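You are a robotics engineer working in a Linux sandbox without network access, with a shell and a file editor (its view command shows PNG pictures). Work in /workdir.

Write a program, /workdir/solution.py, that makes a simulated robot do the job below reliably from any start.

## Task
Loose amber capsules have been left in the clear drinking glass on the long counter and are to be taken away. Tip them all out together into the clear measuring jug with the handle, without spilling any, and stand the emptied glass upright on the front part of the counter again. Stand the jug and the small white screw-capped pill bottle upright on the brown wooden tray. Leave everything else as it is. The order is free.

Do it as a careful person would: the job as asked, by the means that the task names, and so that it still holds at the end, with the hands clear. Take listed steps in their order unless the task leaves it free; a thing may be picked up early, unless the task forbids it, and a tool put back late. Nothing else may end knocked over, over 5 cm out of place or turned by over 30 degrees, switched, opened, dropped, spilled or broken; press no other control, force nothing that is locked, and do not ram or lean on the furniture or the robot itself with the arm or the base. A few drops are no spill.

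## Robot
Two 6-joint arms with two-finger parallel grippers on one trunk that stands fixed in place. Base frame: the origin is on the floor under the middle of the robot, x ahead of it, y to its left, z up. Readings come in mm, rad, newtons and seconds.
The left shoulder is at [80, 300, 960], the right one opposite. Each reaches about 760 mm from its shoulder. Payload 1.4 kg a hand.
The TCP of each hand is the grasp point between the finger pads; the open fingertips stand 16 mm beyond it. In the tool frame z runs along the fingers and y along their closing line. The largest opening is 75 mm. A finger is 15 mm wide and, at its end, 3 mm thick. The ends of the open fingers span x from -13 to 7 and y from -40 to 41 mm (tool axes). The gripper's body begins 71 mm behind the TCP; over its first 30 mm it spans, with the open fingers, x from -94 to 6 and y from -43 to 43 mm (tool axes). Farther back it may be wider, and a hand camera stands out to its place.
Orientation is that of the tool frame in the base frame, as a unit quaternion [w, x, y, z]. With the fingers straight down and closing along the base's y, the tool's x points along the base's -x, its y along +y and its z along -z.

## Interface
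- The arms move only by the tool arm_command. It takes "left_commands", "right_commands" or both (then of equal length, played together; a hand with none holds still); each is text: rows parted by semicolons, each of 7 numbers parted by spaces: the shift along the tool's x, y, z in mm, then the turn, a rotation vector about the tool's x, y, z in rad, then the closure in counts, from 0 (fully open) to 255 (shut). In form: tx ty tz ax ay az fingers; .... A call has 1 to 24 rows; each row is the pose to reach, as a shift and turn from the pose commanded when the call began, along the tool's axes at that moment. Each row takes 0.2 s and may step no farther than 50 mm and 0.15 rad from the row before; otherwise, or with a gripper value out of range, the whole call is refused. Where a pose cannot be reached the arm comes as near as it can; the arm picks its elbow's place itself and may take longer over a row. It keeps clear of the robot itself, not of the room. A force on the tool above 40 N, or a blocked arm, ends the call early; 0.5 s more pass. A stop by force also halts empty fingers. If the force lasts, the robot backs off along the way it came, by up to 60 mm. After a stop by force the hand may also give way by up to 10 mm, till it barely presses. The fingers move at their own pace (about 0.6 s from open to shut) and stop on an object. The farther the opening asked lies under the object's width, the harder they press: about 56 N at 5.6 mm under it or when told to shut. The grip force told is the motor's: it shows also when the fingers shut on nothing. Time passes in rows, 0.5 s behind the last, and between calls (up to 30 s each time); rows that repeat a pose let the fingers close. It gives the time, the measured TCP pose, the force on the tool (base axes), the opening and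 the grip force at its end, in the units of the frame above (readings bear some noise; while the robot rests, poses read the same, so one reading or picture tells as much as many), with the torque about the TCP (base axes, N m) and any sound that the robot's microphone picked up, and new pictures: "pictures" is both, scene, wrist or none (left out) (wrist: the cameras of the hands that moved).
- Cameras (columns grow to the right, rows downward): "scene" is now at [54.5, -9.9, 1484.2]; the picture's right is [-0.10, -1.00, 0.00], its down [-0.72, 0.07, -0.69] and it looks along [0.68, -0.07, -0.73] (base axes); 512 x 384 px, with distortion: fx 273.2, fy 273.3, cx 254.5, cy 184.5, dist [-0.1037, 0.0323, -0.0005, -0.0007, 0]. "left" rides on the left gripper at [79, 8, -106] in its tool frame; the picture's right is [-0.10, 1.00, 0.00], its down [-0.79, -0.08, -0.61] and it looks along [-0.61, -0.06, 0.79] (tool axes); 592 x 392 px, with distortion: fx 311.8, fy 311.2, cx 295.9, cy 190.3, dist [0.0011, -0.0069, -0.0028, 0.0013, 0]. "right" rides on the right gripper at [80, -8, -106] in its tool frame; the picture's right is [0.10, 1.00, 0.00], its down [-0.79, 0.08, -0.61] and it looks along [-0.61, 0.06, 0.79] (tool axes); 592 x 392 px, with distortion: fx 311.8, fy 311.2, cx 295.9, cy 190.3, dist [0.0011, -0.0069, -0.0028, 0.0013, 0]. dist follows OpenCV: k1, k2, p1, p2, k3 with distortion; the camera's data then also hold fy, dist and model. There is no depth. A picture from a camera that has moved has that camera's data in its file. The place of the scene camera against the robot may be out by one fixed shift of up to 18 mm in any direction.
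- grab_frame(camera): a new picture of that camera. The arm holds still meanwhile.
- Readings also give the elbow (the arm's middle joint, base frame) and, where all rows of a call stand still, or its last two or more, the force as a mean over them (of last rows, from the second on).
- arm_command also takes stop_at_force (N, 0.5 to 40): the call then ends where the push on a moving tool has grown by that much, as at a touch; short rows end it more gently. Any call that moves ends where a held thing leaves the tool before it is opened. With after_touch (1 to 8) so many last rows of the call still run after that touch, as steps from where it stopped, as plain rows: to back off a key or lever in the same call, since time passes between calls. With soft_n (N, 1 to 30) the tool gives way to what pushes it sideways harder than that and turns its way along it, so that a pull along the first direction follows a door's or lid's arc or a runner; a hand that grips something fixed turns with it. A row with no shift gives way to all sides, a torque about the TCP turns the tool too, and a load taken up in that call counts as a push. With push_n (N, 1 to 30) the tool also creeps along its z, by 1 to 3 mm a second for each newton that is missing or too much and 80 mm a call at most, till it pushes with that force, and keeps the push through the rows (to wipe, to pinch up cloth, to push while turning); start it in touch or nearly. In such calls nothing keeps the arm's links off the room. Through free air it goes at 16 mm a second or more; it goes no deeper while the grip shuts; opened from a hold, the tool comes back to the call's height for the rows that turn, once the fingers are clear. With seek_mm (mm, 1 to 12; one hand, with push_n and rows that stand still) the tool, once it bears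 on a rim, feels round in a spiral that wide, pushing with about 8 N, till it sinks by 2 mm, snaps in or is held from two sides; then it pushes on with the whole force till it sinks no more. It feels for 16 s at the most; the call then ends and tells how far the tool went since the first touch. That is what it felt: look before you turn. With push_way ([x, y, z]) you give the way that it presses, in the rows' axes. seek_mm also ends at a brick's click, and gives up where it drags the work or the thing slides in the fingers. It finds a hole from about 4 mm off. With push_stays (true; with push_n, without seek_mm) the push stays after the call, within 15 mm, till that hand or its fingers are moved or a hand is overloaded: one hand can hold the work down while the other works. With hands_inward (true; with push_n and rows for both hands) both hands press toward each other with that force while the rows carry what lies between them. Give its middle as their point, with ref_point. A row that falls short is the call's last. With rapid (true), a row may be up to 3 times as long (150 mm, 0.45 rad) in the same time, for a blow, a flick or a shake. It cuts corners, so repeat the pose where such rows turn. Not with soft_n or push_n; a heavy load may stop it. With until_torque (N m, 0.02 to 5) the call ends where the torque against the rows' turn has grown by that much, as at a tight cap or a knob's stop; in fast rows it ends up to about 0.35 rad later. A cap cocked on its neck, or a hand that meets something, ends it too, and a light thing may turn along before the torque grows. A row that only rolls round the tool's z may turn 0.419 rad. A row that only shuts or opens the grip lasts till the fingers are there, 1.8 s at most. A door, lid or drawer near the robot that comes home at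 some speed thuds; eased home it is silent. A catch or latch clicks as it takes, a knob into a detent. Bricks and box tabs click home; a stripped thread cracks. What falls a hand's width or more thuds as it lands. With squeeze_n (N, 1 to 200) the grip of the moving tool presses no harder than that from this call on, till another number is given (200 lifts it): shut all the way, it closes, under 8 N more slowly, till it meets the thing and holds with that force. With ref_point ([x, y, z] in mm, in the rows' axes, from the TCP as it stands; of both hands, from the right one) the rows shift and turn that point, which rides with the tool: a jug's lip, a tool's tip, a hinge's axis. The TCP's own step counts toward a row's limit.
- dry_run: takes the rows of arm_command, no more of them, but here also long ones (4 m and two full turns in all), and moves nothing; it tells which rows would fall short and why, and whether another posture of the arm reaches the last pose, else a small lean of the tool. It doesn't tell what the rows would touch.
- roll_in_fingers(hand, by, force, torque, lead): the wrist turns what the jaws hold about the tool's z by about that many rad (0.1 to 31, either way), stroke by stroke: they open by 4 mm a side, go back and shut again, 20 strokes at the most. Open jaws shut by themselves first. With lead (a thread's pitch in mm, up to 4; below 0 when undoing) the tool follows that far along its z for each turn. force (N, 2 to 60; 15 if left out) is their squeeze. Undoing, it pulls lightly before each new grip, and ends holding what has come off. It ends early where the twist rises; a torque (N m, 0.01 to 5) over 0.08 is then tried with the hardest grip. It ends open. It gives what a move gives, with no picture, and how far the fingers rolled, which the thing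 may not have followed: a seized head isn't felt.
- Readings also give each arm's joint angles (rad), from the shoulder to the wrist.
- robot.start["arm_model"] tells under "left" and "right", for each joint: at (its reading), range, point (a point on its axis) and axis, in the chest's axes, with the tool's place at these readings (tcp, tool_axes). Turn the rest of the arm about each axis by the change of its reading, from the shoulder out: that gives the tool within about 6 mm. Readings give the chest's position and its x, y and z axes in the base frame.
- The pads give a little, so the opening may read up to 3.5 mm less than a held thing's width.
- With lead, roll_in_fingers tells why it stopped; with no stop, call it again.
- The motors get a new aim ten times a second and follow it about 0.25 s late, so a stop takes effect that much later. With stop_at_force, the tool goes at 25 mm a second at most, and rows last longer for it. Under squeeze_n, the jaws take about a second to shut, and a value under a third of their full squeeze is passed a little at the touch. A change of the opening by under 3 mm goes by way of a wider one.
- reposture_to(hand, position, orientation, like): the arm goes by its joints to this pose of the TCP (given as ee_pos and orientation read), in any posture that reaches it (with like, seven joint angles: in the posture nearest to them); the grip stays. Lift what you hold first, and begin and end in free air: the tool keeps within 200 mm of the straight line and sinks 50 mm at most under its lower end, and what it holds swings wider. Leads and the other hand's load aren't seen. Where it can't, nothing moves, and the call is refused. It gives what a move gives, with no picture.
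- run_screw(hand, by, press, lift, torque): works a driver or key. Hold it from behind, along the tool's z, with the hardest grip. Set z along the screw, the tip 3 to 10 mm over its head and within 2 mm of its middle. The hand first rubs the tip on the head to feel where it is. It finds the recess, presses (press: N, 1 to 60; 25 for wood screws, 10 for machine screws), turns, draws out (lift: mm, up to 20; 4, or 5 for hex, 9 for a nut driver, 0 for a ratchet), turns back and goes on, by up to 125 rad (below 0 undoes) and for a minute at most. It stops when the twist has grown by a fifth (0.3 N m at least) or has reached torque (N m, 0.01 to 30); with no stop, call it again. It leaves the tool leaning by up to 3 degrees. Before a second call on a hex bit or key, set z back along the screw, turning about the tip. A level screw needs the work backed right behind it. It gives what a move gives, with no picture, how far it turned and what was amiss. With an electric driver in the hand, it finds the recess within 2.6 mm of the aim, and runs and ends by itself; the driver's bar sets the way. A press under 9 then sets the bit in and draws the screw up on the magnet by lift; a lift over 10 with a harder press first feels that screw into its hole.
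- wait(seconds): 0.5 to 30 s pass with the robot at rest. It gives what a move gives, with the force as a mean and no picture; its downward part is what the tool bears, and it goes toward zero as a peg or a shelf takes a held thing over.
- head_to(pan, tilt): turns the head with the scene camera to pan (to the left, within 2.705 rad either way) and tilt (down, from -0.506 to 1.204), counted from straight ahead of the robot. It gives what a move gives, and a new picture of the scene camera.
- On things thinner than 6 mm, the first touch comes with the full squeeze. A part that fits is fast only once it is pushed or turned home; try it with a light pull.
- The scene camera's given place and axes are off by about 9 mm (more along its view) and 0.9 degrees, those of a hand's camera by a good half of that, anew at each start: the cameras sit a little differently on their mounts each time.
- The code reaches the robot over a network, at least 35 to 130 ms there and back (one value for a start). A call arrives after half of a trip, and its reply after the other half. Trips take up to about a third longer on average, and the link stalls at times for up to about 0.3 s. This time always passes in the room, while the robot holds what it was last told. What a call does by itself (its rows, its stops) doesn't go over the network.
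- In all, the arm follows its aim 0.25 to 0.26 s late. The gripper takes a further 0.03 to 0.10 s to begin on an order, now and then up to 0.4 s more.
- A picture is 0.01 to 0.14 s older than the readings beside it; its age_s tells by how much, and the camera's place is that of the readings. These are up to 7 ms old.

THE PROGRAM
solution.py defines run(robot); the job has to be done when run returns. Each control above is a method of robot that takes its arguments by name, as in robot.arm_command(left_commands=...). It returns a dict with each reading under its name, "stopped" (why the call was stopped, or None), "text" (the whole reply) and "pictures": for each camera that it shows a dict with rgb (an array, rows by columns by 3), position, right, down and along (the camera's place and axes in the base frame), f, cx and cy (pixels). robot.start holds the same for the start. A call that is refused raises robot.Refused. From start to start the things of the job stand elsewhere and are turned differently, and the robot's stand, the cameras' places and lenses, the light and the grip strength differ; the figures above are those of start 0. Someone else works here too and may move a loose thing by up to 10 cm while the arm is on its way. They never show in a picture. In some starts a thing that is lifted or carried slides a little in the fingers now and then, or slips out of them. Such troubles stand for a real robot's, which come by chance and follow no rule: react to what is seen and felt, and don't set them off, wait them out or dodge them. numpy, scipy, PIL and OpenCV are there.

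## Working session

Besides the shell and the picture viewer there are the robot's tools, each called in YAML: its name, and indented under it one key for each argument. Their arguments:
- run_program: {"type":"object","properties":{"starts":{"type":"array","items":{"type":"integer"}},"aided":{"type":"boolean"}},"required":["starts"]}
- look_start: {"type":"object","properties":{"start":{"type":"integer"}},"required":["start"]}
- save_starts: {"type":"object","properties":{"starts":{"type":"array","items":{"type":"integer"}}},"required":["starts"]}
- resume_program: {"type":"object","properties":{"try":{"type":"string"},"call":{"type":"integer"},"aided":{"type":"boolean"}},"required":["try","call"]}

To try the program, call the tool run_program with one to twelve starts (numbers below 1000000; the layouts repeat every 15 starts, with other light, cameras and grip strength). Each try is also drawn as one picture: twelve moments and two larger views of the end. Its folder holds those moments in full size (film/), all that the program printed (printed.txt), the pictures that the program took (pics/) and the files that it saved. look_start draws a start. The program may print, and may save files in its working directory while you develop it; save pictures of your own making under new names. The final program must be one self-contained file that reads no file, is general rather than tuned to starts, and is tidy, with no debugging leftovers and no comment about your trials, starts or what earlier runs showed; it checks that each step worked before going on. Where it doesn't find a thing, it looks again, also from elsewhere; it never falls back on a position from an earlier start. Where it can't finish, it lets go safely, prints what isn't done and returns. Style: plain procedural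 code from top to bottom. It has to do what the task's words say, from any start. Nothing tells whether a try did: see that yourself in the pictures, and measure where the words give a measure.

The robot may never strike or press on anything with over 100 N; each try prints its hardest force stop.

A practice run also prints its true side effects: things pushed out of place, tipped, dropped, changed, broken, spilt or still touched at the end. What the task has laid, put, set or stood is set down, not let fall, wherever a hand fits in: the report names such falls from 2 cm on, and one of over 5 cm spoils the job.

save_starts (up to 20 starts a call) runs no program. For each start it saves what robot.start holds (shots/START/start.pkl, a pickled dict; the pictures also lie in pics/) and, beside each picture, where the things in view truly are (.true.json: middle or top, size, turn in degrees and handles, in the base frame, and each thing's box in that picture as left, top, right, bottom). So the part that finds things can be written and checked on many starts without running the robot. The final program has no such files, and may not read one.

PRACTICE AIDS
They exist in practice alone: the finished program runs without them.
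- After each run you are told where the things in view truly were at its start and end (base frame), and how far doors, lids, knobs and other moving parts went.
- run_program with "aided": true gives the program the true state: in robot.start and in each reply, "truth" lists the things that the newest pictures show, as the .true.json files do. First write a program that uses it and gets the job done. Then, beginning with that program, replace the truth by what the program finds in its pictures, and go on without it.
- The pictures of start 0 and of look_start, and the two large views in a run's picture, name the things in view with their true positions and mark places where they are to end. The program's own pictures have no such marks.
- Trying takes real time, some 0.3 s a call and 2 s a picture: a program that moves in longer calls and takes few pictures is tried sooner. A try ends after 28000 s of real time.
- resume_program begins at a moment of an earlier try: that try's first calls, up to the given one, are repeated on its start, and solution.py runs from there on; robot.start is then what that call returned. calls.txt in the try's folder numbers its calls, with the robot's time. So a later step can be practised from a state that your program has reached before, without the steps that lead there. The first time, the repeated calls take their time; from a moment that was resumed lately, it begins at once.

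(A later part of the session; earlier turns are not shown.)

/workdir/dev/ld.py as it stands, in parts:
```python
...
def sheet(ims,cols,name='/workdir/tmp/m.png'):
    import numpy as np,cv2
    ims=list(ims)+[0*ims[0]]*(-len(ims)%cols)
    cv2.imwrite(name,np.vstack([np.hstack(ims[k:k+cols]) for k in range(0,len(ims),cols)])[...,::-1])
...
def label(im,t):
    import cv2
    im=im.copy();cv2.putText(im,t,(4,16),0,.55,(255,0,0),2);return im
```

run_program:
  starts: [404,408,411,402,114,208]
  aided: true

```text
start 404: the program ran to its end; ended at 384 s after 185 calls; force stops 0; side effects: none; picture: runs/017_start404/film.png
truly, at the start (base frame, mm): tooth glass middle [560.0, 249.0, 910.0], turned -114.0 degrees; measuring jug middle [594.0, 51.0, 932.0], turned 99.0 degrees; wooden tray middle [495.0, -277.0, 877.0], turned -80.0 degrees; pill bottle middle [464.0, 419.0, 908.0], turned -99.0 degrees; lid middle [464.0, 419.0, 950.0], turned -99.0 degrees; hairbrush middle [711.0, 370.0, 880.0], turned -85.0 degrees; counter top drawer middle [650.0, 140.0, 698.0], slid to 0.0 (shut 0.0, open 430.0); comb middle [815.0, 260.0, 862.0], turned -98.0 degrees; right counter door middle [440.0, -265.0, 477.0], turned to 0.0 degrees (shut 0.0, open 100.0); face cloth middle [740.0, -317.0, 871.0]; sponge middle [750.0, 20.0, 876.0]
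truly, at the end (base frame, mm): tooth glass middle [523.0, 247.0, 910.0], turned -110.0 degrees; measuring jug middle [523.0, -326.0, 940.0], turned 41.0 degrees; counter front top [540.0, 140.0, 860.0], turned -90.0 degrees; wooden tray middle [495.0, -277.0, 877.0], turned -80.0 degrees; pill bottle middle [475.0, -150.0, 916.0], turned -163.0 degrees; lid middle [475.0, -150.0, 958.0], turned -163.0 degrees
truly, parts that move: counter top drawer slides from 0 (shut) to 430 (open) mm: 0 at the start, 0 to 0 on the way, 0 at the end; right counter door turns from 0 (shut) to 100 (open) degrees: 0 at the start, 0 to 0 on the way, 0 at the end; hair dryer switch slides from 0 (shut) to 14 (open) mm: -0 at the start, -0 to -0 on the way, -0 at the end; counter middle drawer slides from 0 (shut) to 430 (open) mm: 0 at the start, 0 to 0 on the way, 0 at the end; make-up mirror glass turns from -60 (shut) to 60 (open) degrees: -0 at the start, -0 to -0 on the way, -0 at the end; left counter door turns from 0 (shut) to 100 (open) degrees: 0 at the start, 0 to 0 on the way, 0 at the end
All done.
real 537 s, cpu 48 s

start 408: the program ran to its end; ended at 395 s after 183 calls; force stops 0; side effects: none; picture: runs/017_start408/film.png
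truly, at the start (base frame, mm): tooth glass middle [592.0, 204.0, 910.0], turned -149.0 degrees; measuring jug middle [535.0, 34.0, 932.0], turned -167.0 degrees; wooden tray middle [589.0, -255.0, 877.0], turned -87.0 degrees; pill bottle middle [620.0, 440.0, 908.0], turned -30.0 degrees; lid middle [620.0, 440.0, 950.0], turned -30.0 degrees; hairbrush middle [761.0, 370.0, 880.0], turned -85.0 degrees; counter top drawer middle [700.0, 140.0, 698.0], slid to 0.0 (shut 0.0, open 430.0); face cloth middle [790.0, -317.0, 871.0]; right counter door middle [490.0, -265.0, 477.0], turned to 0.0 degrees (shut 0.0, open 100.0)
truly, at the end (base frame, mm): tooth glass middle [573.0, 220.0, 910.0], turned -140.0 degrees; measuring jug middle [585.0, -350.0, 940.0], turned 156.0 degrees; counter front top [590.0, 140.0, 860.0], turned -90.0 degrees; wooden tray middle [589.0, -255.0, 877.0], turned -87.0 degrees; pill bottle middle [592.0, -129.0, 916.0], turned -93.0 degrees
truly, parts that move: counter top drawer slides from 0 (shut) to 430 (open) mm: 0 at the start, 0 to 0 on the way, 0 at the end; right counter door turns from 0 (shut) to 100 (open) degrees: 0 at the start, 0 to 0 on the way, 0 at the end; hair dryer switch slides from 0 (shut) to 14 (open) mm: -0 at the start, -0 to -0 on the way, -0 at the end; make-up mirror glass turns from -60 (shut) to 60 (open) degrees: -0 at the start, -0 to -0 on the way, -0 at the end
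All done.
real 551 s, cpu 47 s

start 411: the program ran to its end; ended at 398 s after 181 calls; force stops 0; side effects: none; picture: runs/017_start411/film.png
truly, at the start (base frame, mm): tooth glass middle [560.0, 193.0, 910.0], turned 105.0 degrees; measuring jug middle [531.0, 0.0, 932.0], turned -34.0 degrees; counter front top [540.0, 90.0, 860.0], turned -90.0 degrees; wooden tray middle [550.0, -337.0, 877.0], turned 99.0 degrees; pill bottle middle [547.0, 338.0, 908.0], turned -82.0 degrees; lid middle [547.0, 338.0, 950.0], turned -82.0 degrees; hairbrush middle [711.0, 320.0, 880.0], turned -85.0 degrees; face cloth middle [740.0, -367.0, 871.0]; counter top drawer middle [650.0, 90.0, 698.0], slid to 0.0 (shut 0.0, open 430.0); right counter door middle [440.0, -315.0, 477.0], turned to 0.0 degrees (shut 0.0, open 100.0); toothbrush middle [805.0, -195.0, 868.0], turned -84.0 degrees; comb middle [815.0, 210.0, 862.0], turned -98.0 degrees; sponge middle [750.0, -30.0, 876.0]
truly, at the end (base frame, mm): tooth glass middle [550.0, 172.0, 910.0], turned 106.0 degrees; measuring jug middle [574.0, -426.0, 940.0], turned -63.0 degrees; counter front top [540.0, 90.0, 860.0], turned -90.0 degrees; wooden tray middle [550.0, -337.0, 877.0], turned 99.0 degrees; pill bottle middle [529.0, -206.0, 916.0], turned -134.0 degrees; lid middle [529.0, -206.0, 958.0], turned -134.0 degrees
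truly, parts that move: counter top drawer slides from 0 (shut) to 430 (open) mm: 0 at the start, 0 to 0 on the way, 0 at the end; right counter door turns from 0 (shut) to 100 (open) degrees: 0 at the start, 0 to 0 on the way, 0 at the end; hair dryer switch slides from 0 (shut) to 14 (open) mm: -0 at the start, -0 to -0 on the way, -0 at the end; counter middle drawer slides from 0 (shut) to 430 (open) mm: 0 at the start, 0 to 0 on the way, 0 at the end
All done.
real 555 s, cpu 48 s

start 402: the program ran to its end; ended at 459 s after 212 calls; force stops 0; side effects: none; picture: runs/017_start402/film.png
truly, at the start (base frame, mm): tooth glass middle [529.0, 98.0, 910.0], turned 166.0 degrees; measuring jug middle [530.0, -68.0, 932.0], turned -97.0 degrees; counter front top [540.0, 40.0, 860.0], turned -90.0 degrees; wooden tray middle [530.0, -369.0, 877.0], turned 89.0 degrees; pill bottle middle [513.0, 402.0, 908.0], turned -178.0 degrees; lid middle [513.0, 402.0, 950.0], turned -178.0 degrees; hairbrush middle [711.0, 270.0, 880.0], turned -85.0 degrees; face cloth middle [740.0, -417.0, 871.0]; counter top drawer middle [650.0, 40.0, 698.0], slid to 0.0 (shut 0.0, open 430.0); toothbrush middle [805.0, -245.0, 868.0], turned -84.0 degrees; right counter door middle [440.0, -365.0, 477.0], turned to 0.0 degrees (shut 0.0, open 100.0); sponge middle [750.0, -80.0, 876.0]; left counter door middle [440.0, 445.0, 477.0], turned to 0.0 degrees (shut 0.0, open 100.0); comb middle [815.0, 160.0, 862.0], turned -98.0 degrees
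truly, at the end (base frame, mm): tooth glass middle [522.0, 168.0, 910.0], turned 165.0 degrees; measuring jug middle [514.0, -474.0, 940.0], turned -169.0 degrees; counter front top [540.0, 40.0, 860.0], turned -90.0 degrees; wooden tray middle [530.0, -369.0, 877.0], turned 89.0 degrees; pill bottle middle [537.0, -320.0, 916.0], turned 103.0 degrees; lid middle [537.0, -320.0, 958.0], turned 103.0 degrees
truly, parts that move: counter top drawer slides from 0 (shut) to 430 (open) mm: 0 at the start, 0 to 0 on the way, 0 at the end; right counter door turns from 0 (shut) to 100 (open) degrees: 0 at the start, 0 to 0 on the way, 0 at the end; left counter door turns from 0 (shut) to 100 (open) degrees: 0 at the start, 0 to 0 on the way, 0 at the end; hair dryer switch slides from 0 (shut) to 14 (open) mm: -0 at the start, -0 to -0 on the way, -0 at the end; counter middle drawer slides from 0 (shut) to 430 (open) mm: 0 at the start, 0 to 0 on the way, 0 at the end; make-up mirror glass turns from -60 (shut) to 60 (open) degrees: -0 at the start, -0 to -0 on the way, -0 at the end
All done.
real 603 s, cpu 50 s

start 114: the program ran to its end; ended at 395 s after 181 calls; force stops 0; side effects: none; picture: runs/017_start114/film.png
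truly, at the start (base frame, mm): tooth glass middle [507.0, 245.0, 910.0], turned -171.0 degrees; measuring jug middle [497.0, 90.0, 932.0], turned -101.0 degrees; counter front top [490.0, 140.0, 860.0], turned -90.0 degrees; wooden tray middle [460.0, -307.0, 877.0], turned -68.0 degrees; pill bottle middle [539.0, 404.0, 908.0], turned 41.0 degrees; lid middle [539.0, 404.0, 950.0], turned 41.0 degrees; hairbrush middle [661.0, 370.0, 880.0], turned -85.0 degrees; counter top drawer middle [600.0, 140.0, 698.0], slid to 0.0 (shut 0.0, open 430.0); face cloth middle [690.0, -317.0, 871.0]; right counter door middle [390.0, -265.0, 477.0], turned to 0.0 degrees (shut 0.0, open 100.0)
truly, at the end (base frame, mm): tooth glass middle [470.0, 281.0, 910.0], turned -161.0 degrees; measuring jug middle [485.0, -392.0, 940.0], turned -157.0 degrees; counter front top [490.0, 140.0, 860.0], turned -90.0 degrees; wooden tray middle [460.0, -307.0, 877.0], turned -68.0 degrees; pill bottle middle [434.0, -242.0, 916.0], turned -8.0 degrees; lid middle [434.0, -242.0, 958.0], turned -8.0 degrees
truly, parts that move: counter top drawer slides from 0 (shut) to 430 (open) mm: 0 at the start, 0 to 0 on the way, 0 at the end; right counter door turns from 0 (shut) to 100 (open) degrees: 0 at the start, 0 to 0 on the way, 0 at the end; hair dryer switch slides from 0 (shut) to 14 (open) mm: -0 at the start, -0 to -0 on the way, -0 at the end; make-up mirror glass turns from -60 (shut) to 60 (open) degrees: -0 at the start, -0 to -0 on the way, -0 at the end; soap pump slides from 0 (shut) to 16 (open) mm: -0 at the start, -0 to -0 on the way, -0 at the end
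All done.
real 527 s, cpu 46 s

start 208: the program ran to its end; ended at 414 s after 190 calls; force stops 0; side effects: none; picture: runs/017_start208/film.png
truly, at the start (base frame, mm): tooth glass middle [563.0, 240.0, 910.0], turned 102.0 degrees; measuring jug middle [521.0, 77.0, 932.0], turned 112.0 degrees; wooden tray middle [483.0, -282.0, 877.0], turned -100.0 degrees; pill bottle middle [557.0, 404.0, 908.0], turned -12.0 degrees; lid middle [557.0, 404.0, 950.0], turned -12.0 degrees; hairbrush middle [711.0, 370.0, 880.0], turned -85.0 degrees; counter top drawer middle [650.0, 140.0, 698.0], slid to 0.0 (shut 0.0, open 430.0); comb middle [815.0, 260.0, 862.0], turned -98.0 degrees; right counter door middle [440.0, -265.0, 477.0], turned to 0.0 degrees (shut 0.0, open 100.0); face cloth middle [740.0, -317.0, 871.0]; sponge middle [750.0, 20.0, 876.0]
truly, at the end (base frame, mm): tooth glass middle [496.0, 284.0, 910.0], turned 104.0 degrees; measuring jug middle [480.0, -368.0, 940.0], turned 26.0 degrees; counter front top [540.0, 140.0, 860.0], turned -90.0 degrees; wooden tray middle [483.0, -282.0, 877.0], turned -100.0 degrees; pill bottle middle [497.0, -208.0, 916.0], turned -59.0 degrees; lid middle [497.0, -208.0, 958.0], turned -59.0 degrees
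truly, parts that move: counter top drawer slides from 0 (shut) to 430 (open) mm: 0 at the start, 0 to 0 on the way, 0 at the end; right counter door turns from 0 (shut) to 100 (open) degrees: 0 at the start, 0 to 0 on the way, 0 at the end; hair dryer switch slides from 0 (shut) to 14 (open) mm: -0 at the start, -0 to -0 on the way, -0 at the end; make-up mirror glass turns from -60 (shut) to 60 (open) degrees: -0 at the start, -0 to -0 on the way, -0 at the end
All done.
real 568 s, cpu 50 s
```

```bash
cd /workdir/dev; grep -c "TROUBLE\|STOP" ../runs/017_*/notes.txt; grep "left in glass" ../runs/017_*/notes.txt; cat t41.py; cat v1.py; python3 t41.py 017_start404 017_start408 017_start411 017_start402 017_start114 017_start208
```

```text
../runs/017_start114/notes.txt:0
../runs/017_start208/notes.txt:0
../runs/017_start402/notes.txt:0
../runs/017_start404/notes.txt:0
../runs/017_start408/notes.txt:0
../runs/017_start411/notes.txt:0
../runs/017_start114/notes.txt:#64 left in glass 0.00 14.12
../runs/017_start208/notes.txt:#64 left in glass 0.00 21.41
../runs/017_start402/notes.txt:#64 left in glass 0.00 9.21
../runs/017_start404/notes.txt:#64 left in glass 0.00 21.72
../runs/017_start408/notes.txt:#64 left in glass 0.00 14.40
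../runs/017_start411/notes.txt:#62 left in glass 0.00 8.94
from ld import *
load('1234')
import re
ims=[]
for run in sys.argv[1:]:
    S,V,log=replay(globals(),run)
    notes=open(f'/workdir/runs/{run}/notes.txt').read()
    def last(name):
        m=re.findall(r'#(\d+) found %s \[([^\]]*)\]'%name,notes)[-1]
        return int(m[0]),np.array(m[1].split(),float)
    for name,shape,span,c in (('glass',GLASS,65,45),('jug',JUG,100,60)):
        k,p=last(name);pose=np.r_[p,0,0,0]
        vs=[v for v in V if v.call<=k][-4:]
        def q(v):
            loc=(p-v.place)@v.axes;uv=project(v,p)
            return (loc[2]>50)*(20<uv[0]<570)*(20<uv[1]<370)/length(loc)
        v=max(vs,key=q)
        ims.append(label(crop(globals(),v,shape,pose,size=200,draw=False,centre=c,span=span),run[4:]))
sheet(ims,6)
# end check of final runs: python3 v1.py PREFIX start:gx,gy,jx,jy ...
from ld import *
import json,numpy as np,cv2
ims=[]
for a in sys.argv[2:]:
    s,v=a.split(':');v=np.array(v.split(','),float);run=f'/workdir/runs/{sys.argv[1]}_start{s}'
    F=sorted(glob.glob(run+'/pics/*.json'));calls=open(run+'/calls.txt').read().splitlines()
    n=0
    for l in calls[::-1]:           # pictures since the fingers last opened
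        if 'grab_frame' in l: n+=1
        if n>=7: break
    for p,span in((np.r_[v[:2],900],85),(np.r_[v[2:],905],115)):
        best=None
        for k,f in enumerate(F[-n:]):
            c=json.load(open(f));loc=np.array([c['right'],c['down'],c['along']])@(p-c['position'])
            if loc[2]<60: continue
            uv=loc[:2]/loc[2]*c['f']+[c['cx'],c['cy']];m=min(uv[0],592-uv[0],uv[1],392-uv[1],70)/np.linalg.norm(loc)*(1 if uv[1]<190 or not 90<uv[0]<500 or 230<uv[0]<370 and uv[1]<290 else .4)
            if best is None or m>best[0]: best=m,f,uv,span*c['f']/loc[2]
        m,f,uv,h=best;k=100/h
        im=cv2.warpAffine(cv2.imread(f[:-5]+'.png')[...,::-1],np.array([[k,0,100-k*uv[0]],[0,k,100-k*uv[1]]]),(200,200),flags=cv2.INTER_CUBIC)
        ims.append(label(im[::-1,::-1],s))
sheet(ims,6)
```

View /workdir/tmp/m.png

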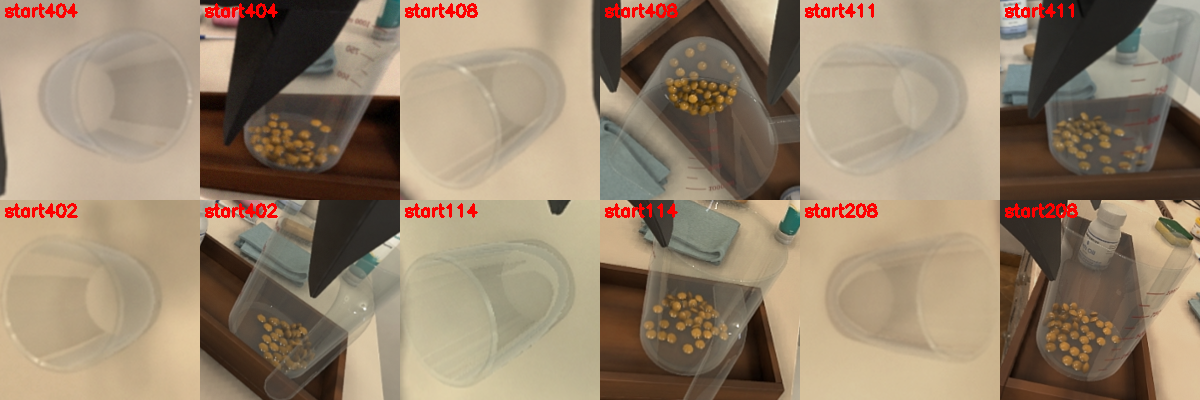

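```bash
cd /workdir/dev; python3 fin.py; cp ../solution.py ../tmp/final_018.py; for k in 1 2 3 4; do cp p$k.py p$k.bak5; done
```

```text
unused in refine {'_'}
unused in search {'_'}
unused in room_gap {'_'}
unused in fall_risk {'_'}
unused in settle {'_'}
unused in new_state {'_'}
unused in lower {'_'}
unused in hover {'_'}
unused in next_step {'_'}
unused in work {'_'}
1648 lines
```

run_program:
  starts: [500,501,502,503,504,505,506,507,508,509,510,511]

```text
start 500: the program ran to its end; ended at 401 s after 186 calls; force stops 0; side effects: none; picture: runs/018_start500/film.png
truly, at the start (base frame, mm): tooth glass middle [544.0, 208.0, 910.0], turned -145.0 degrees; measuring jug middle [554.0, 49.0, 932.0], turned -5.0 degrees; counter front top [540.0, 90.0, 860.0], turned -90.0 degrees; wooden tray middle [470.0, -305.0, 877.0], turned 85.0 degrees; pill bottle middle [546.0, 409.0, 908.0], turned -61.0 degrees; lid middle [546.0, 409.0, 950.0], turned -61.0 degrees; hairbrush middle [711.0, 320.0, 880.0], turned -85.0 degrees; counter top drawer middle [650.0, 90.0, 698.0], slid to 0.0 (shut 0.0, open 430.0); comb middle [815.0, 210.0, 862.0], turned -98.0 degrees; right counter door middle [440.0, -315.0, 477.0], turned to 0.0 degrees (shut 0.0, open 100.0); face cloth middle [740.0, -367.0, 871.0]
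truly, at the end (base frame, mm): tooth glass middle [525.0, 256.0, 910.0], turned -141.0 degrees; measuring jug middle [472.0, -419.0, 940.0], turned -52.0 degrees; counter front top [540.0, 90.0, 860.0], turned -90.0 degrees; wooden tray middle [470.0, -305.0, 877.0], turned 85.0 degrees; pill bottle middle [482.0, -209.0, 916.0], turned -132.0 degrees; lid middle [482.0, -209.0, 958.0], turned -132.0 degrees
truly, parts that move: counter top drawer slides from 0 (shut) to 430 (open) mm: 0 at the start, 0 to 0 on the way, 0 at the end; right counter door turns from 0 (shut) to 100 (open) degrees: 0 at the start, 0 to 0 on the way, 0 at the end; hair dryer switch slides from 0 (shut) to 14 (open) mm: -0 at the start, -0 to -0 on the way, -0 at the end; make-up mirror glass turns from -60 (shut) to 60 (open) degrees: -0 at the start, -0 to -0 on the way, -0 at the end; counter middle drawer slides from 0 (shut) to 430 (open) mm: 0 at the start, 0 to 0 on the way, 0 at the end; left counter door turns from 0 (shut) to 100 (open) degrees: 0 at the start, 0 to 0 on the way, 0 at the end
All done.

start 501: the program ran to its end; ended at 413 s after 190 calls; force stops 0; side effects: none; picture: runs/018_start501/film.png
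truly, at the start (base frame, mm): tooth glass middle [560.0, 193.0, 910.0], turned 105.0 degrees; measuring jug middle [531.0, 0.0, 932.0], turned -34.0 degrees; counter front top [540.0, 90.0, 860.0], turned -90.0 degrees; wooden tray middle [550.0, -337.0, 877.0], turned 99.0 degrees; pill bottle middle [547.0, 338.0, 908.0], turned -82.0 degrees; lid middle [547.0, 338.0, 950.0], turned -82.0 degrees; hairbrush middle [711.0, 320.0, 880.0], turned -85.0 degrees; face cloth middle [740.0, -367.0, 871.0]; counter top drawer middle [650.0, 90.0, 698.0], slid to 0.0 (shut 0.0, open 430.0); right counter door middle [440.0, -315.0, 477.0], turned to 0.0 degrees (shut 0.0, open 100.0); toothbrush middle [805.0, -195.0, 868.0], turned -84.0 degrees; comb middle [815.0, 210.0, 862.0], turned -98.0 degrees; sponge middle [750.0, -30.0, 876.0]
truly, at the end (base frame, mm): tooth glass middle [550.0, 171.0, 910.0], turned 103.0 degrees; measuring jug middle [569.0, -429.0, 940.0], turned -60.0 degrees; counter front top [540.0, 90.0, 860.0], turned -90.0 degrees; wooden tray middle [550.0, -337.0, 877.0], turned 99.0 degrees; pill bottle middle [531.0, -210.0, 916.0], turned -133.0 degrees; lid middle [531.0, -210.0, 958.0], turned -133.0 degrees
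truly, parts that move: counter top drawer slides from 0 (shut) to 430 (open) mm: 0 at the start, 0 to 0 on the way, 0 at the end; right counter door turns from 0 (shut) to 100 (open) degrees: 0 at the start, 0 to 0 on the way, 0 at the end; hair dryer switch slides from 0 (shut) to 14 (open) mm: -0 at the start, -0 to -0 on the way, -0 at the end; counter middle drawer slides from 0 (shut) to 430 (open) mm: 0 at the start, 0 to 0 on the way, 0 at the end; make-up mirror glass turns from -60 (shut) to 60 (open) degrees: -0 at the start, -0 to -0 on the way, -0 at the end
All done.

start 502: the program ran to its end; ended at 392 s after 177 calls; force stops 0; side effects: none; picture: runs/018_start502/film.png
truly, at the start (base frame, mm): tooth glass middle [487.0, 139.0, 910.0], turned -3.0 degrees; measuring jug middle [506.0, 11.0, 932.0], turned 171.0 degrees; counter front top [490.0, 90.0, 860.0], turned -90.0 degrees; wooden tray middle [470.0, -305.0, 877.0], turned -74.0 degrees; pill bottle middle [431.0, 411.0, 908.0], turned 3.0 degrees; lid middle [431.0, 411.0, 950.0], turned 3.0 degrees; hairbrush middle [661.0, 320.0, 880.0], turned -85.0 degrees; counter top drawer middle [600.0, 90.0, 698.0], slid to 0.0 (shut 0.0, open 430.0); comb middle [765.0, 210.0, 862.0], turned -98.0 degrees; face cloth middle [690.0, -367.0, 871.0]; right counter door middle [390.0, -315.0, 477.0], turned to 0.0 degrees (shut 0.0, open 100.0); hair dryer switch middle [789.0, 486.0, 907.0], slid to -0.0 (shut 0.0, open 14.0); sponge middle [700.0, -30.0, 876.0]
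truly, at the end (base frame, mm): tooth glass middle [436.0, 178.0, 910.0], turned 0.0 degrees; measuring jug middle [472.0, -340.0, 940.0], turned 147.0 degrees; counter front top [490.0, 90.0, 860.0], turned -90.0 degrees; wooden tray middle [470.0, -305.0, 877.0], turned -74.0 degrees; pill bottle middle [443.0, -204.0, 916.0], turned -35.0 degrees; lid middle [443.0, -204.0, 958.0], turned -35.0 degrees
truly, parts that move: counter top drawer slides from 0 (shut) to 430 (open) mm: 0 at the start, 0 to 0 on the way, 0 at the end; right counter door turns from 0 (shut) to 100 (open) degrees: 0 at the start, 0 to 0 on the way, 0 at the end; hair dryer switch slides from 0 (shut) to 14 (open) mm: -0 at the start, -0 to -0 on the way, -0 at the end; counter middle drawer slides from 0 (shut) to 430 (open) mm: 0 at the start, 0 to 0 on the way, 0 at the end; left counter door turns from 0 (shut) to 100 (open) degrees: 0 at the start, 0 to 0 on the way, 0 at the end; make-up mirror glass turns from -60 (shut) to 60 (open) degrees: -0 at the start, -0 to -0 on the way, -0 at the end
All done.

start 503: the program ran to its end; ended at 440 s after 205 calls; force stops 0; side effects: none; picture: runs/018_start503/film.png
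truly, at the start (base frame, mm): tooth glass middle [511.0, 233.0, 910.0], turned 161.0 degrees; measuring jug middle [495.0, 88.0, 932.0], turned -172.0 degrees; wooden tray middle [492.0, -265.0, 877.0], turned -85.0 degrees; pill bottle middle [538.0, 467.0, 908.0], turned -13.0 degrees; lid middle [538.0, 467.0, 950.0], turned -13.0 degrees; hairbrush middle [711.0, 370.0, 880.0], turned -85.0 degrees; counter top drawer middle [650.0, 140.0, 698.0], slid to 0.0 (shut 0.0, open 430.0); right counter door middle [440.0, -265.0, 477.0], turned to 0.0 degrees (shut 0.0, open 100.0); face cloth middle [740.0, -317.0, 871.0]
truly, at the end (base frame, mm): tooth glass middle [523.0, 295.0, 910.0], turned 171.0 degrees; measuring jug middle [494.0, -359.0, 940.0], turned 152.0 degrees; counter front top [540.0, 140.0, 860.0], turned -90.0 degrees; wooden tray middle [492.0, -265.0, 877.0], turned -85.0 degrees; pill bottle middle [486.0, -159.0, 916.0], turned -70.0 degrees; lid middle [486.0, -159.0, 958.0], turned -70.0 degrees
truly, parts that move: counter top drawer slides from 0 (shut) to 430 (open) mm: 0 at the start, 0 to 0 on the way, 0 at the end; right counter door turns from 0 (shut) to 100 (open) degrees: 0 at the start, 0 to 0 on the way, 0 at the end; make-up mirror glass turns from -60 (shut) to 60 (open) degrees: -0 at the start, -0 to -0 on the way, -0 at the end; hair dryer switch slides from 0 (shut) to 14 (open) mm: -0 at the start, -0 to -0 on the way, -0 at the end
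All done.

start 504: the program ran to its end; ended at 404 s after 187 calls; force stops 0; side effects: none; picture: runs/018_start504/film.png
truly, at the start (base frame, mm): tooth glass middle [507.0, 245.0, 910.0], turned -171.0 degrees; measuring jug middle [497.0, 90.0, 932.0], turned -101.0 degrees; counter front top [490.0, 140.0, 860.0], turned -90.0 degrees; wooden tray middle [460.0, -307.0, 877.0], turned -68.0 degrees; pill bottle middle [539.0, 404.0, 908.0], turned 41.0 degrees; lid middle [539.0, 404.0, 950.0], turned 41.0 degrees; hairbrush middle [661.0, 370.0, 880.0], turned -85.0 degrees; counter top drawer middle [600.0, 140.0, 698.0], slid to 0.0 (shut 0.0, open 430.0); face cloth middle [690.0, -317.0, 871.0]; right counter door middle [390.0, -265.0, 477.0], turned to 0.0 degrees (shut 0.0, open 100.0)
truly, at the end (base frame, mm): tooth glass middle [469.0, 284.0, 910.0], turned -166.0 degrees; measuring jug middle [493.0, -410.0, 940.0], turned -161.0 degrees; counter front top [490.0, 140.0, 860.0], turned -90.0 degrees; wooden tray middle [460.0, -307.0, 877.0], turned -68.0 degrees; pill bottle middle [433.0, -236.0, 916.0], turned -9.0 degrees; lid middle [433.0, -236.0, 958.0], turned -9.0 degrees
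truly, parts that move: counter top drawer slides from 0 (shut) to 430 (open) mm: 0 at the start, 0 to 0 on the way, 0 at the end; right counter door turns from 0 (shut) to 100 (open) degrees: 0 at the start, 0 to 0 on the way, 0 at the end; hair dryer switch slides from 0 (shut) to 14 (open) mm: -0 at the start, -0 to -0 on the way, -0 at the end; make-up mirror glass turns from -60 (shut) to 60 (open) degrees: -0 at the start, -0 to -0 on the way, -0 at the end; toothbrush button slides from 0 (shut) to 2 (open) mm: -0 at the start, -0 to -0 on the way, -0 at the end
All done.

start 505: the program ran to its end; ended at 391 s after 185 calls; force stops 0; side effects: none; picture: runs/018_start505/film.png
truly, at the start (base frame, mm): tooth glass middle [619.0, 200.0, 910.0], turned -19.0 degrees; measuring jug middle [581.0, 12.0, 932.0], turned -50.0 degrees; counter front top [590.0, 90.0, 860.0], turned -90.0 degrees; wooden tray middle [604.0, -204.0, 877.0], turned 3.0 degrees; pill bottle middle [597.0, 413.0, 908.0], turned 100.0 degrees; lid middle [597.0, 413.0, 950.0], turned 100.0 degrees; hairbrush middle [761.0, 320.0, 880.0], turned -85.0 degrees; counter top drawer middle [700.0, 90.0, 698.0], slid to 0.0 (shut 0.0, open 430.0); right counter door middle [490.0, -315.0, 477.0], turned to 0.0 degrees (shut 0.0, open 100.0)
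truly, at the end (base frame, mm): tooth glass middle [606.0, 201.0, 910.0], turned -19.0 degrees; measuring jug middle [648.0, -216.0, 940.0], turned -52.0 degrees; counter front top [590.0, 90.0, 860.0], turned -90.0 degrees; wooden tray middle [604.0, -204.0, 877.0], turned 3.0 degrees; pill bottle middle [499.0, -213.0, 916.0], turned 37.0 degrees; lid middle [499.0, -213.0, 958.0], turned 37.0 degrees
truly, parts that move: counter top drawer slides from 0 (shut) to 430 (open) mm: 0 at the start, 0 to 0 on the way, 0 at the end; right counter door turns from 0 (shut) to 100 (open) degrees: 0 at the start, 0 to 0 on the way, 0 at the end; hair dryer switch slides from 0 (shut) to 14 (open) mm: -0 at the start, -0 to -0 on the way, -0 at the end; counter middle drawer slides from 0 (shut) to 430 (open) mm: 0 at the start, 0 to 0 on the way, 0 at the end; make-up mirror glass turns from -60 (shut) to 60 (open) degrees: -0 at the start, -0 to -0 on the way, -0 at the end; soap pump slides from 0 (shut) to 16 (open) mm: -0 at the start, -0 to -0 on the way, -0 at the end; toothbrush button slides from 0 (shut) to 2 (open) mm: -0 at the start, -0 to -0 on the way, -0 at the end; left counter door turns from 0 (shut) to 100 (open) degrees: 0 at the start, 0 to 0 on the way, 0 at the end
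All done.

start 506: the program ran to its end; ended at 397 s after 184 calls; force stops 0; side effects: none; picture: runs/018_start506/film.png
truly, at the start (base frame, mm): tooth glass middle [426.0, 201.0, 910.0], turned 68.0 degrees; measuring jug middle [478.0, 53.0, 932.0], turned -4.0 degrees; counter front top [490.0, 90.0, 860.0], turned -90.0 degrees; wooden tray middle [445.0, -229.0, 877.0], turned -76.0 degrees; pill bottle middle [458.0, 346.0, 908.0], turned 33.0 degrees; lid middle [458.0, 346.0, 950.0], turned 33.0 degrees; hairbrush middle [661.0, 320.0, 880.0], turned -85.0 degrees; face cloth middle [690.0, -367.0, 871.0]; counter top drawer middle [600.0, 90.0, 698.0], slid to 0.0 (shut 0.0, open 430.0); right counter door middle [390.0, -315.0, 477.0], turned to 0.0 degrees (shut 0.0, open 100.0)
truly, at the end (base frame, mm): tooth glass middle [433.0, 201.0, 910.0], turned 68.0 degrees; measuring jug middle [484.0, -340.0, 940.0], turned -48.0 degrees; counter front top [490.0, 90.0, 860.0], turned -90.0 degrees; wooden tray middle [445.0, -229.0, 877.0], turned -76.0 degrees; pill bottle middle [424.0, -132.0, 916.0], turned -15.0 degrees; lid middle [424.0, -132.0, 958.0], turned -15.0 degrees
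truly, parts that move: counter top drawer slides from 0 (shut) to 430 (open) mm: 0 at the start, 0 to 0 on the way, 0 at the end; right counter door turns from 0 (shut) to 100 (open) degrees: 0 at the start, 0 to 0 on the way, 0 at the end; hair dryer switch slides from 0 (shut) to 14 (open) mm: -0 at the start, -0 to -0 on the way, -0 at the end
All done.

start 507: the program ran to its end; ended at 472 s after 219 calls; force stops 0; side effects: none; picture: runs/018_start507/film.png
truly, at the start (base frame, mm): tooth glass middle [529.0, 98.0, 910.0], turned 166.0 degrees; measuring jug middle [530.0, -68.0, 932.0], turned -97.0 degrees; counter front top [540.0, 40.0, 860.0], turned -90.0 degrees; wooden tray middle [530.0, -369.0, 877.0], turned 89.0 degrees; pill bottle middle [513.0, 402.0, 908.0], turned -178.0 degrees; lid middle [513.0, 402.0, 950.0], turned -178.0 degrees; hairbrush middle [711.0, 270.0, 880.0], turned -85.0 degrees; face cloth middle [740.0, -417.0, 871.0]; counter top drawer middle [650.0, 40.0, 698.0], slid to 0.0 (shut 0.0, open 430.0); toothbrush middle [805.0, -245.0, 868.0], turned -84.0 degrees; sponge middle [750.0, -80.0, 876.0]; right counter door middle [440.0, -365.0, 477.0], turned to 0.0 degrees (shut 0.0, open 100.0); left counter door middle [440.0, 445.0, 477.0], turned to 0.0 degrees (shut 0.0, open 100.0); comb middle [815.0, 160.0, 862.0], turned -98.0 degrees
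truly, at the end (base frame, mm): tooth glass middle [520.0, 169.0, 910.0], turned 173.0 degrees; measuring jug middle [518.0, -473.0, 940.0], turned -176.0 degrees; counter front top [540.0, 40.0, 860.0], turned -90.0 degrees; wooden tray middle [530.0, -369.0, 877.0], turned 89.0 degrees; pill bottle middle [535.0, -314.0, 916.0], turned 101.0 degrees; lid middle [535.0, -314.0, 958.0], turned 101.0 degrees
truly, parts that move: counter top drawer slides from 0 (shut) to 430 (open) mm: 0 at the start, 0 to 0 on the way, 0 at the end; right counter door turns from 0 (shut) to 100 (open) degrees: 0 at the start, 0 to 0 on the way, 0 at the end; left counter door turns from 0 (shut) to 100 (open) degrees: 0 at the start, 0 to 0 on the way, 0 at the end; hair dryer switch slides from 0 (shut) to 14 (open) mm: -0 at the start, -0 to -0 on the way, -0 at the end; counter middle drawer slides from 0 (shut) to 430 (open) mm: 0 at the start, 0 to 0 on the way, 0 at the end; make-up mirror glass turns from -60 (shut) to 60 (open) degrees: -0 at the start, -0 to -0 on the way, -0 at the end
All done.

start 508: the program ran to its end; ended at 423 s after 206 calls; force stops 0; side effects: none; picture: runs/018_start508/film.png
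truly, at the start (base frame, mm): tooth glass middle [563.0, 240.0, 910.0], turned 102.0 degrees; measuring jug middle [521.0, 77.0, 932.0], turned 112.0 degrees; counter front top [540.0, 140.0, 860.0], turned -90.0 degrees; wooden tray middle [483.0, -282.0, 877.0], turned -100.0 degrees; pill bottle middle [557.0, 404.0, 908.0], turned -12.0 degrees; lid middle [557.0, 404.0, 950.0], turned -12.0 degrees; hairbrush middle [711.0, 370.0, 880.0], turned -85.0 degrees; counter top drawer middle [650.0, 140.0, 698.0], slid to 0.0 (shut 0.0, open 430.0); comb middle [815.0, 260.0, 862.0], turned -98.0 degrees; right counter door middle [440.0, -265.0, 477.0], turned to 0.0 degrees (shut 0.0, open 100.0); face cloth middle [740.0, -317.0, 871.0]; sponge middle [750.0, 20.0, 876.0]
truly, at the end (base frame, mm): tooth glass middle [488.0, 283.0, 910.0], turned 101.0 degrees; measuring jug middle [485.0, -376.0, 940.0], turned 34.0 degrees; counter front top [540.0, 140.0, 860.0], turned -90.0 degrees; wooden tray middle [483.0, -282.0, 877.0], turned -100.0 degrees; pill bottle middle [504.0, -184.0, 916.0], turned -55.0 degrees; lid middle [504.0, -184.0, 958.0], turned -55.0 degrees
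truly, parts that move: counter top drawer slides from 0 (shut) to 430 (open) mm: 0 at the start, 0 to 0 on the way, 0 at the end; right counter door turns from 0 (shut) to 100 (open) degrees: 0 at the start, 0 to 0 on the way, 0 at the end; hair dryer switch slides from 0 (shut) to 14 (open) mm: -0 at the start, -0 to -0 on the way, -0 at the end; make-up mirror glass turns from -60 (shut) to 60 (open) degrees: -0 at the start, -0 to -0 on the way, -0 at the end
All done.

start 509: the program ran to its end; ended at 447 s after 221 calls; force stops 0; side effects: none; picture: runs/018_start509/film.png
truly, at the start (base frame, mm): tooth glass middle [560.0, 249.0, 910.0], turned -114.0 degrees; measuring jug middle [594.0, 51.0, 932.0], turned 99.0 degrees; wooden tray middle [495.0, -277.0, 877.0], turned -80.0 degrees; pill bottle middle [464.0, 419.0, 908.0], turned -99.0 degrees; lid middle [464.0, 419.0, 950.0], turned -99.0 degrees; hairbrush middle [711.0, 370.0, 880.0], turned -85.0 degrees; counter top drawer middle [650.0, 140.0, 698.0], slid to 0.0 (shut 0.0, open 430.0); comb middle [815.0, 260.0, 862.0], turned -98.0 degrees; right counter door middle [440.0, -265.0, 477.0], turned to 0.0 degrees (shut 0.0, open 100.0); face cloth middle [740.0, -317.0, 871.0]; sponge middle [750.0, 20.0, 876.0]
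truly, at the end (base frame, mm): tooth glass middle [519.0, 250.0, 910.0], turned -114.0 degrees; measuring jug middle [519.0, -329.0, 940.0], turned 38.0 degrees; counter front top [540.0, 140.0, 860.0], turned -90.0 degrees; wooden tray middle [495.0, -277.0, 877.0], turned -80.0 degrees; pill bottle middle [477.0, -153.0, 916.0], turned -163.0 degrees; lid middle [477.0, -153.0, 958.0], turned -163.0 degrees
truly, parts that move: counter top drawer slides from 0 (shut) to 430 (open) mm: 0 at the start, 0 to 0 on the way, 0 at the end; right counter door turns from 0 (shut) to 100 (open) degrees: 0 at the start, 0 to 0 on the way, 0 at the end; hair dryer switch slides from 0 (shut) to 14 (open) mm: -0 at the start, -0 to -0 on the way, -0 at the end; counter middle drawer slides from 0 (shut) to 430 (open) mm: 0 at the start, 0 to 0 on the way, 0 at the end; make-up mirror glass turns from -60 (shut) to 60 (open) degrees: -0 at the start, -0 to -0 on the way, -0 at the end; left counter door turns from 0 (shut) to 100 (open) degrees: 0 at the start, 0 to 0 on the way, 0 at the end
All done.

start 510: the program ran to its end; ended at 498 s after 236 calls; force stops 0; side effects: none; picture: runs/018_start510/film.png
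truly, at the start (base frame, mm): tooth glass middle [540.0, 190.0, 910.0], turned -90.0 degrees; measuring jug middle [557.0, 21.0, 932.0], turned -107.0 degrees; counter front top [540.0, 90.0, 860.0], turned -90.0 degrees; wooden tray middle [503.0, -324.0, 877.0], turned -80.0 degrees; pill bottle middle [452.0, 252.0, 908.0], turned -124.0 degrees; lid middle [452.0, 252.0, 950.0], turned -124.0 degrees; hairbrush middle [711.0, 320.0, 880.0], turned -85.0 degrees; right counter door middle [440.0, -315.0, 477.0], turned to 0.0 degrees (shut 0.0, open 100.0); face cloth middle [740.0, -367.0, 871.0]; counter top drawer middle [650.0, 90.0, 698.0], slid to 0.0 (shut 0.0, open 430.0)
truly, at the end (base frame, mm): tooth glass middle [527.0, 405.0, 910.0], turned -115.0 degrees; measuring jug middle [501.0, -358.0, 940.0], turned -160.0 degrees; counter front top [540.0, 90.0, 860.0], turned -90.0 degrees; wooden tray middle [503.0, -324.0, 877.0], turned -80.0 degrees; pill bottle middle [485.0, -231.0, 916.0], turned -143.0 degrees; lid middle [485.0, -231.0, 958.0], turned -143.0 degrees
truly, parts that move: right counter door turns from 0 (shut) to 100 (open) degrees: 0 at the start, 0 to 0 on the way, 0 at the end; counter top drawer slides from 0 (shut) to 430 (open) mm: 0 at the start, 0 to 0 on the way, 0 at the end; hair dryer switch slides from 0 (shut) to 14 (open) mm: -0 at the start, -0 to -0 on the way, -0 at the end; counter middle drawer slides from 0 (shut) to 430 (open) mm: 0 at the start, 0 to 0 on the way, 0 at the end; left counter door turns from 0 (shut) to 100 (open) degrees: 0 at the start, 0 to 0 on the way, 0 at the end
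Trying again: stopped in row 9 (left hand): the held thing left the tool; the commanded pose is now the measured one
Trying again: stopped in row 9 (left hand): the held thing left the tool; the commanded pose is now the measured one
All done.

start 511: the program ran to its end; ended at 386 s after 185 calls; force stops 0; side effects: none; picture: runs/018_start511/film.png
truly, at the start (base frame, mm): tooth glass middle [487.0, 202.0, 910.0], turned -168.0 degrees; measuring jug middle [482.0, 78.0, 932.0], turned -177.0 degrees; counter front top [490.0, 140.0, 860.0], turned -90.0 degrees; wooden tray middle [459.0, -234.0, 877.0], turned 84.0 degrees; pill bottle middle [561.0, 463.0, 908.0], turned 177.0 degrees; lid middle [561.0, 463.0, 950.0], turned 177.0 degrees; hairbrush middle [661.0, 370.0, 880.0], turned -85.0 degrees; counter top drawer middle [600.0, 140.0, 698.0], slid to 0.0 (shut 0.0, open 430.0); face cloth middle [690.0, -317.0, 871.0]; right counter door middle [390.0, -265.0, 477.0], turned to 0.0 degrees (shut 0.0, open 100.0)
truly, at the end (base frame, mm): tooth glass middle [473.0, 281.0, 910.0], turned -158.0 degrees; measuring jug middle [441.0, -310.0, 940.0], turned 150.0 degrees; counter front top [490.0, 140.0, 860.0], turned -90.0 degrees; wooden tray middle [459.0, -234.0, 877.0], turned 84.0 degrees; pill bottle middle [470.0, -159.0, 916.0], turned 111.0 degrees; lid middle [470.0, -159.0, 958.0], turned 111.0 degrees
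truly, parts that move: counter top drawer slides from 0 (shut) to 430 (open) mm: 0 at the start, 0 to 0 on the way, 0 at the end; right counter door turns from 0 (shut) to 100 (open) degrees: 0 at the start, 0 to 0 on the way, 0 at the end; hair dryer switch slides from 0 (shut) to 14 (open) mm: -0 at the start, -0 to -0 on the way, -0 at the end; counter middle drawer slides from 0 (shut) to 430 (open) mm: 0 at the start, 0 to 0 on the way, 0 at the end; make-up mirror glass turns from -60 (shut) to 60 (open) degrees: -0 at the start, -0 to -0 on the way, -0 at the end
Trying again: the way for tipping the glass has changed
All done.
```

```bash
cd /workdir/dev; python3 v1.py 018 500:525,256,472,-419 501:550,171,569,-429 502:436,178,472,-340 503:523,295,494,-359 504:469,284,493,-410 505:606,201,648,-216 506:433,201,484,-340 507:520,169,518,-473 508:488,283,485,-376 509:519,250,519,-329 510:527,405,501,-358 511:473,281,441,-310
```

```text
(no output)
```

View /workdir/tmp/m.png

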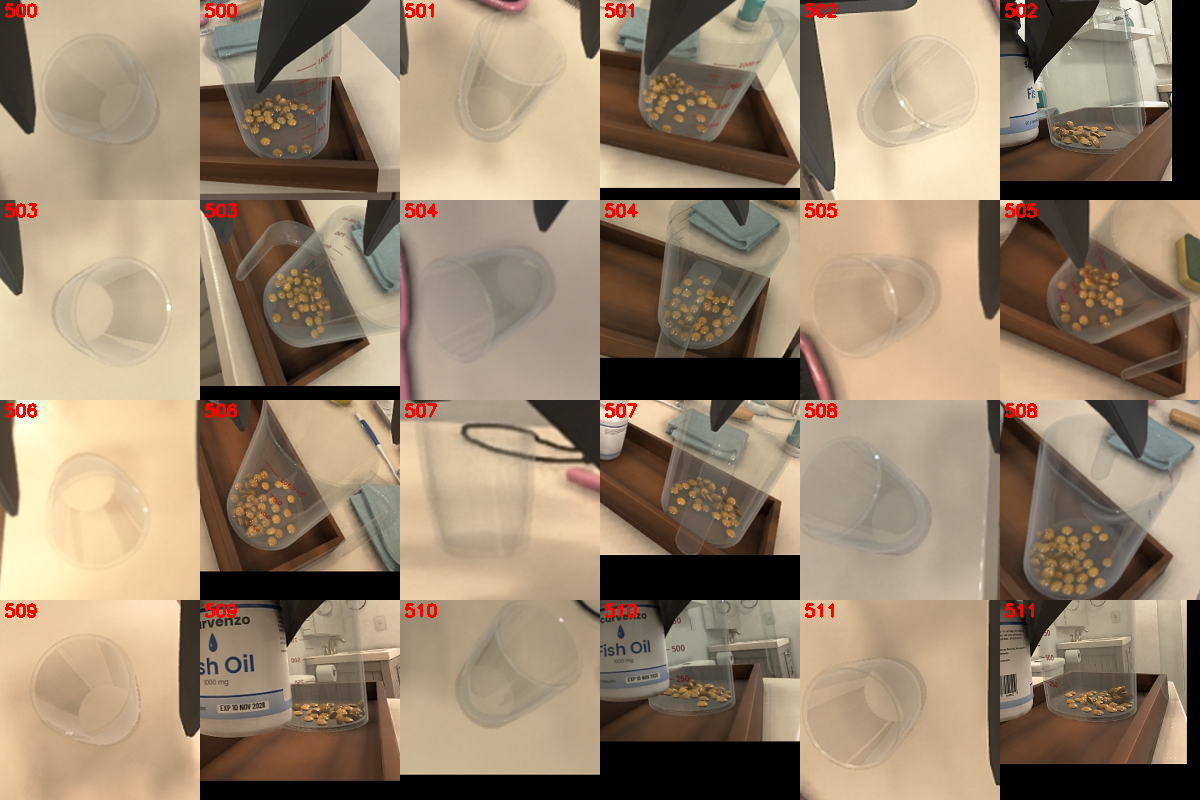

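View /workdir/runs/018_start510/film.png

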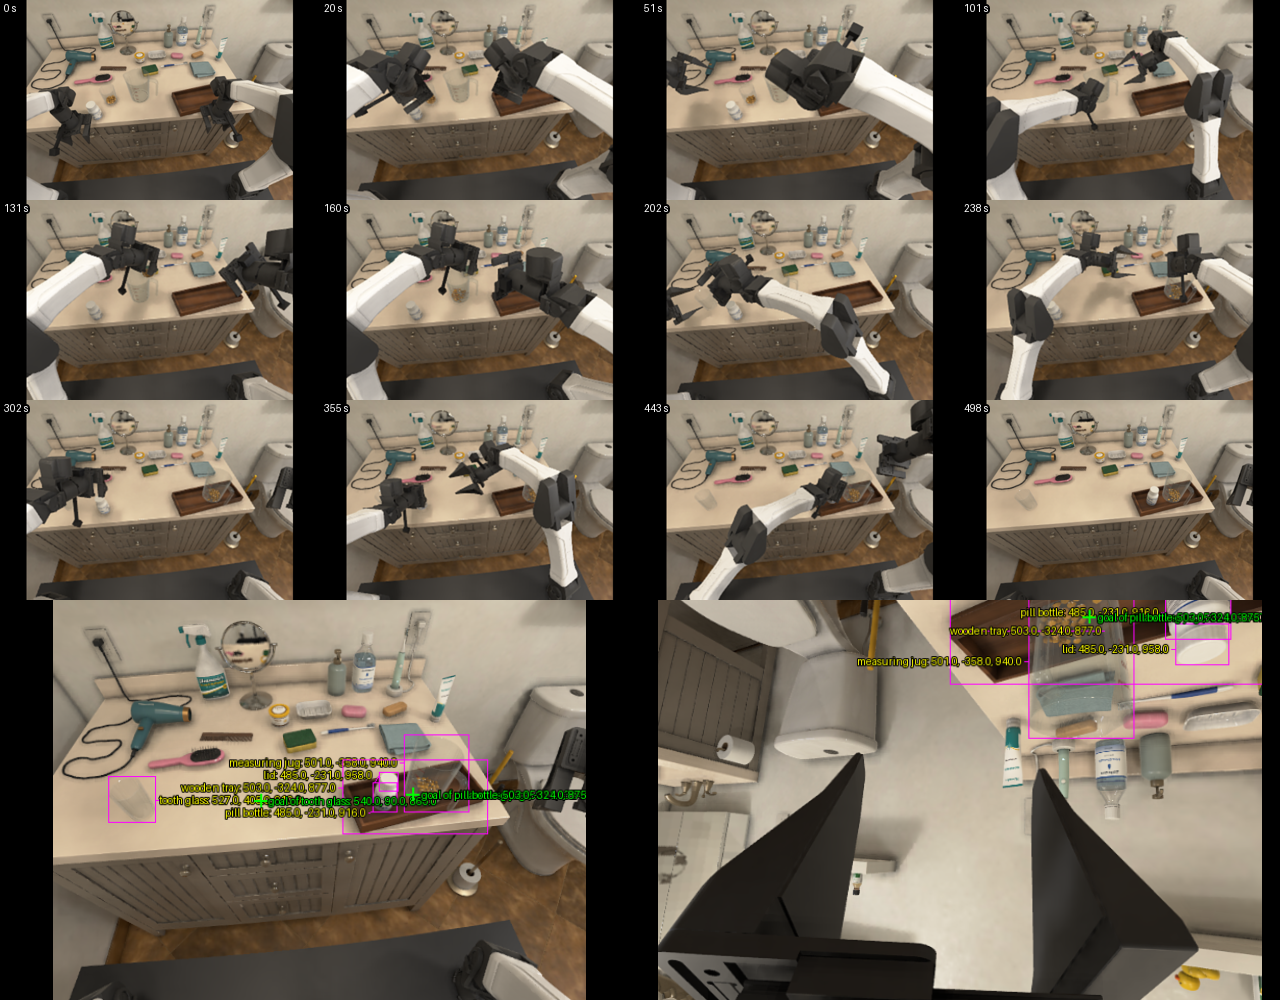

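```bash
cd /workdir/runs/018_start510; ls pics | grep png | wc -l; ls pics | grep png | sed -n 38,75p | tr '\n' ' '; echo; sed -n 128,200p calls.txt | awk '{printf "%s:%s%s ", $1,$2,substr($4,1,1)}'; cat pics/$(ls pics | grep json | sed -n 50p) | head -c 600
```

```text
75
126_left.png 131_right.png 132_left.png 147_right.png 149_right.png 155_right.png 157_left.png 158_right.png 164_left.png 165_right.png 173_right.png 175_right.png 178_left.png 180_left.png 182_left.png 184_left.png 189_right.png 191_left.png 192_right.png 198_left.png 199_right.png 209_right.png 211_right.png 214_left.png 216_left.png 219_left.png 222_right.png 225_left.png 226_right.png 231_left.png 232_right.png 240_left.png 241_right.png 259_right.png 263_right.png 265_right.png 268_left.png 270_left.png 
128:276.7a 129:276.7g 130:279.0a 131:279.1g 132:279.2g 133:281.9a 134:284.2a 135:285.8a 136:289.1a 137:289.1g 138:289.2g 139:294.2a 140:296.8a 141:298.9a 142:301.7a 143:304.9a 144:308.1a 145:308.1g 146:312.5a 147:312.5g 148:318.7a 149:318.8g 150:323.7a 151:323.8g 152:328.9a 153:328.9g 154:332.1a 155:332.2g 156:336.4a 157:339.9a 158:343.3a 159:343.3g 160:345.7a 161:345.7g 162:345.8g 163:348.5a 164:350.7a 165:352.2a 166:355.0a 167:355.0g 168:355.1g 169:358.6a 170:362.0a 171:364.5a 172:366.8a 173:369.1a 174:370.6a 175:373.4a 176:377.2a 177:377.2g 178:380.7a 179:380.7g 180:385.5a 181:388.9a 182:388.9g 183:394.7a 184:394.7g 185:397.8a 186:397.9g 187:402.8a 188:405.6a 189:405.7g 190:407.8a 191:408.8a 192:408.8g 193:408.9g 194:411.3a 195:413.5a 196:415.1a 197:417.4a 198:417.4g 199:417.5g 200:420.9a {"position": [304.6, 171.6, 1141.2], "right": [0.7407, -0.0617, 0.669], "down": [-0.085, -0.9963, 0.0022], "along": [0.6665, -0.0586, -0.7432], "f": 311.8, "cx": 295.9, "cy": 190.3, "fy": 311.2, "dist": [0.0011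, -0.0069, -0.0028, 0.0013, 0], "model": "radial", "age_s": 0.049}
```

```bash
cd /workdir/dev; cat > v2.py <<'E'
# sheet of pics of a final run: RUN name,name,...
from ld import *
import cv2
ims=[]
for n in sys.argv[2].split(','):
    f=glob.glob(f'/workdir/runs/{sys.argv[1]}/pics/{n}_*.png')[0]
    ims.append(label(cv2.resize(cv2.imread(f)[::-1,::-1,::-1],None,fx=.66,fy=.66),f.split('/')[-1][:-4]))
sheet(ims,3)
E
python3 v2.py 018_start510 164,165,178,180,189,192,199,214,216
```

```text
(no output)
```

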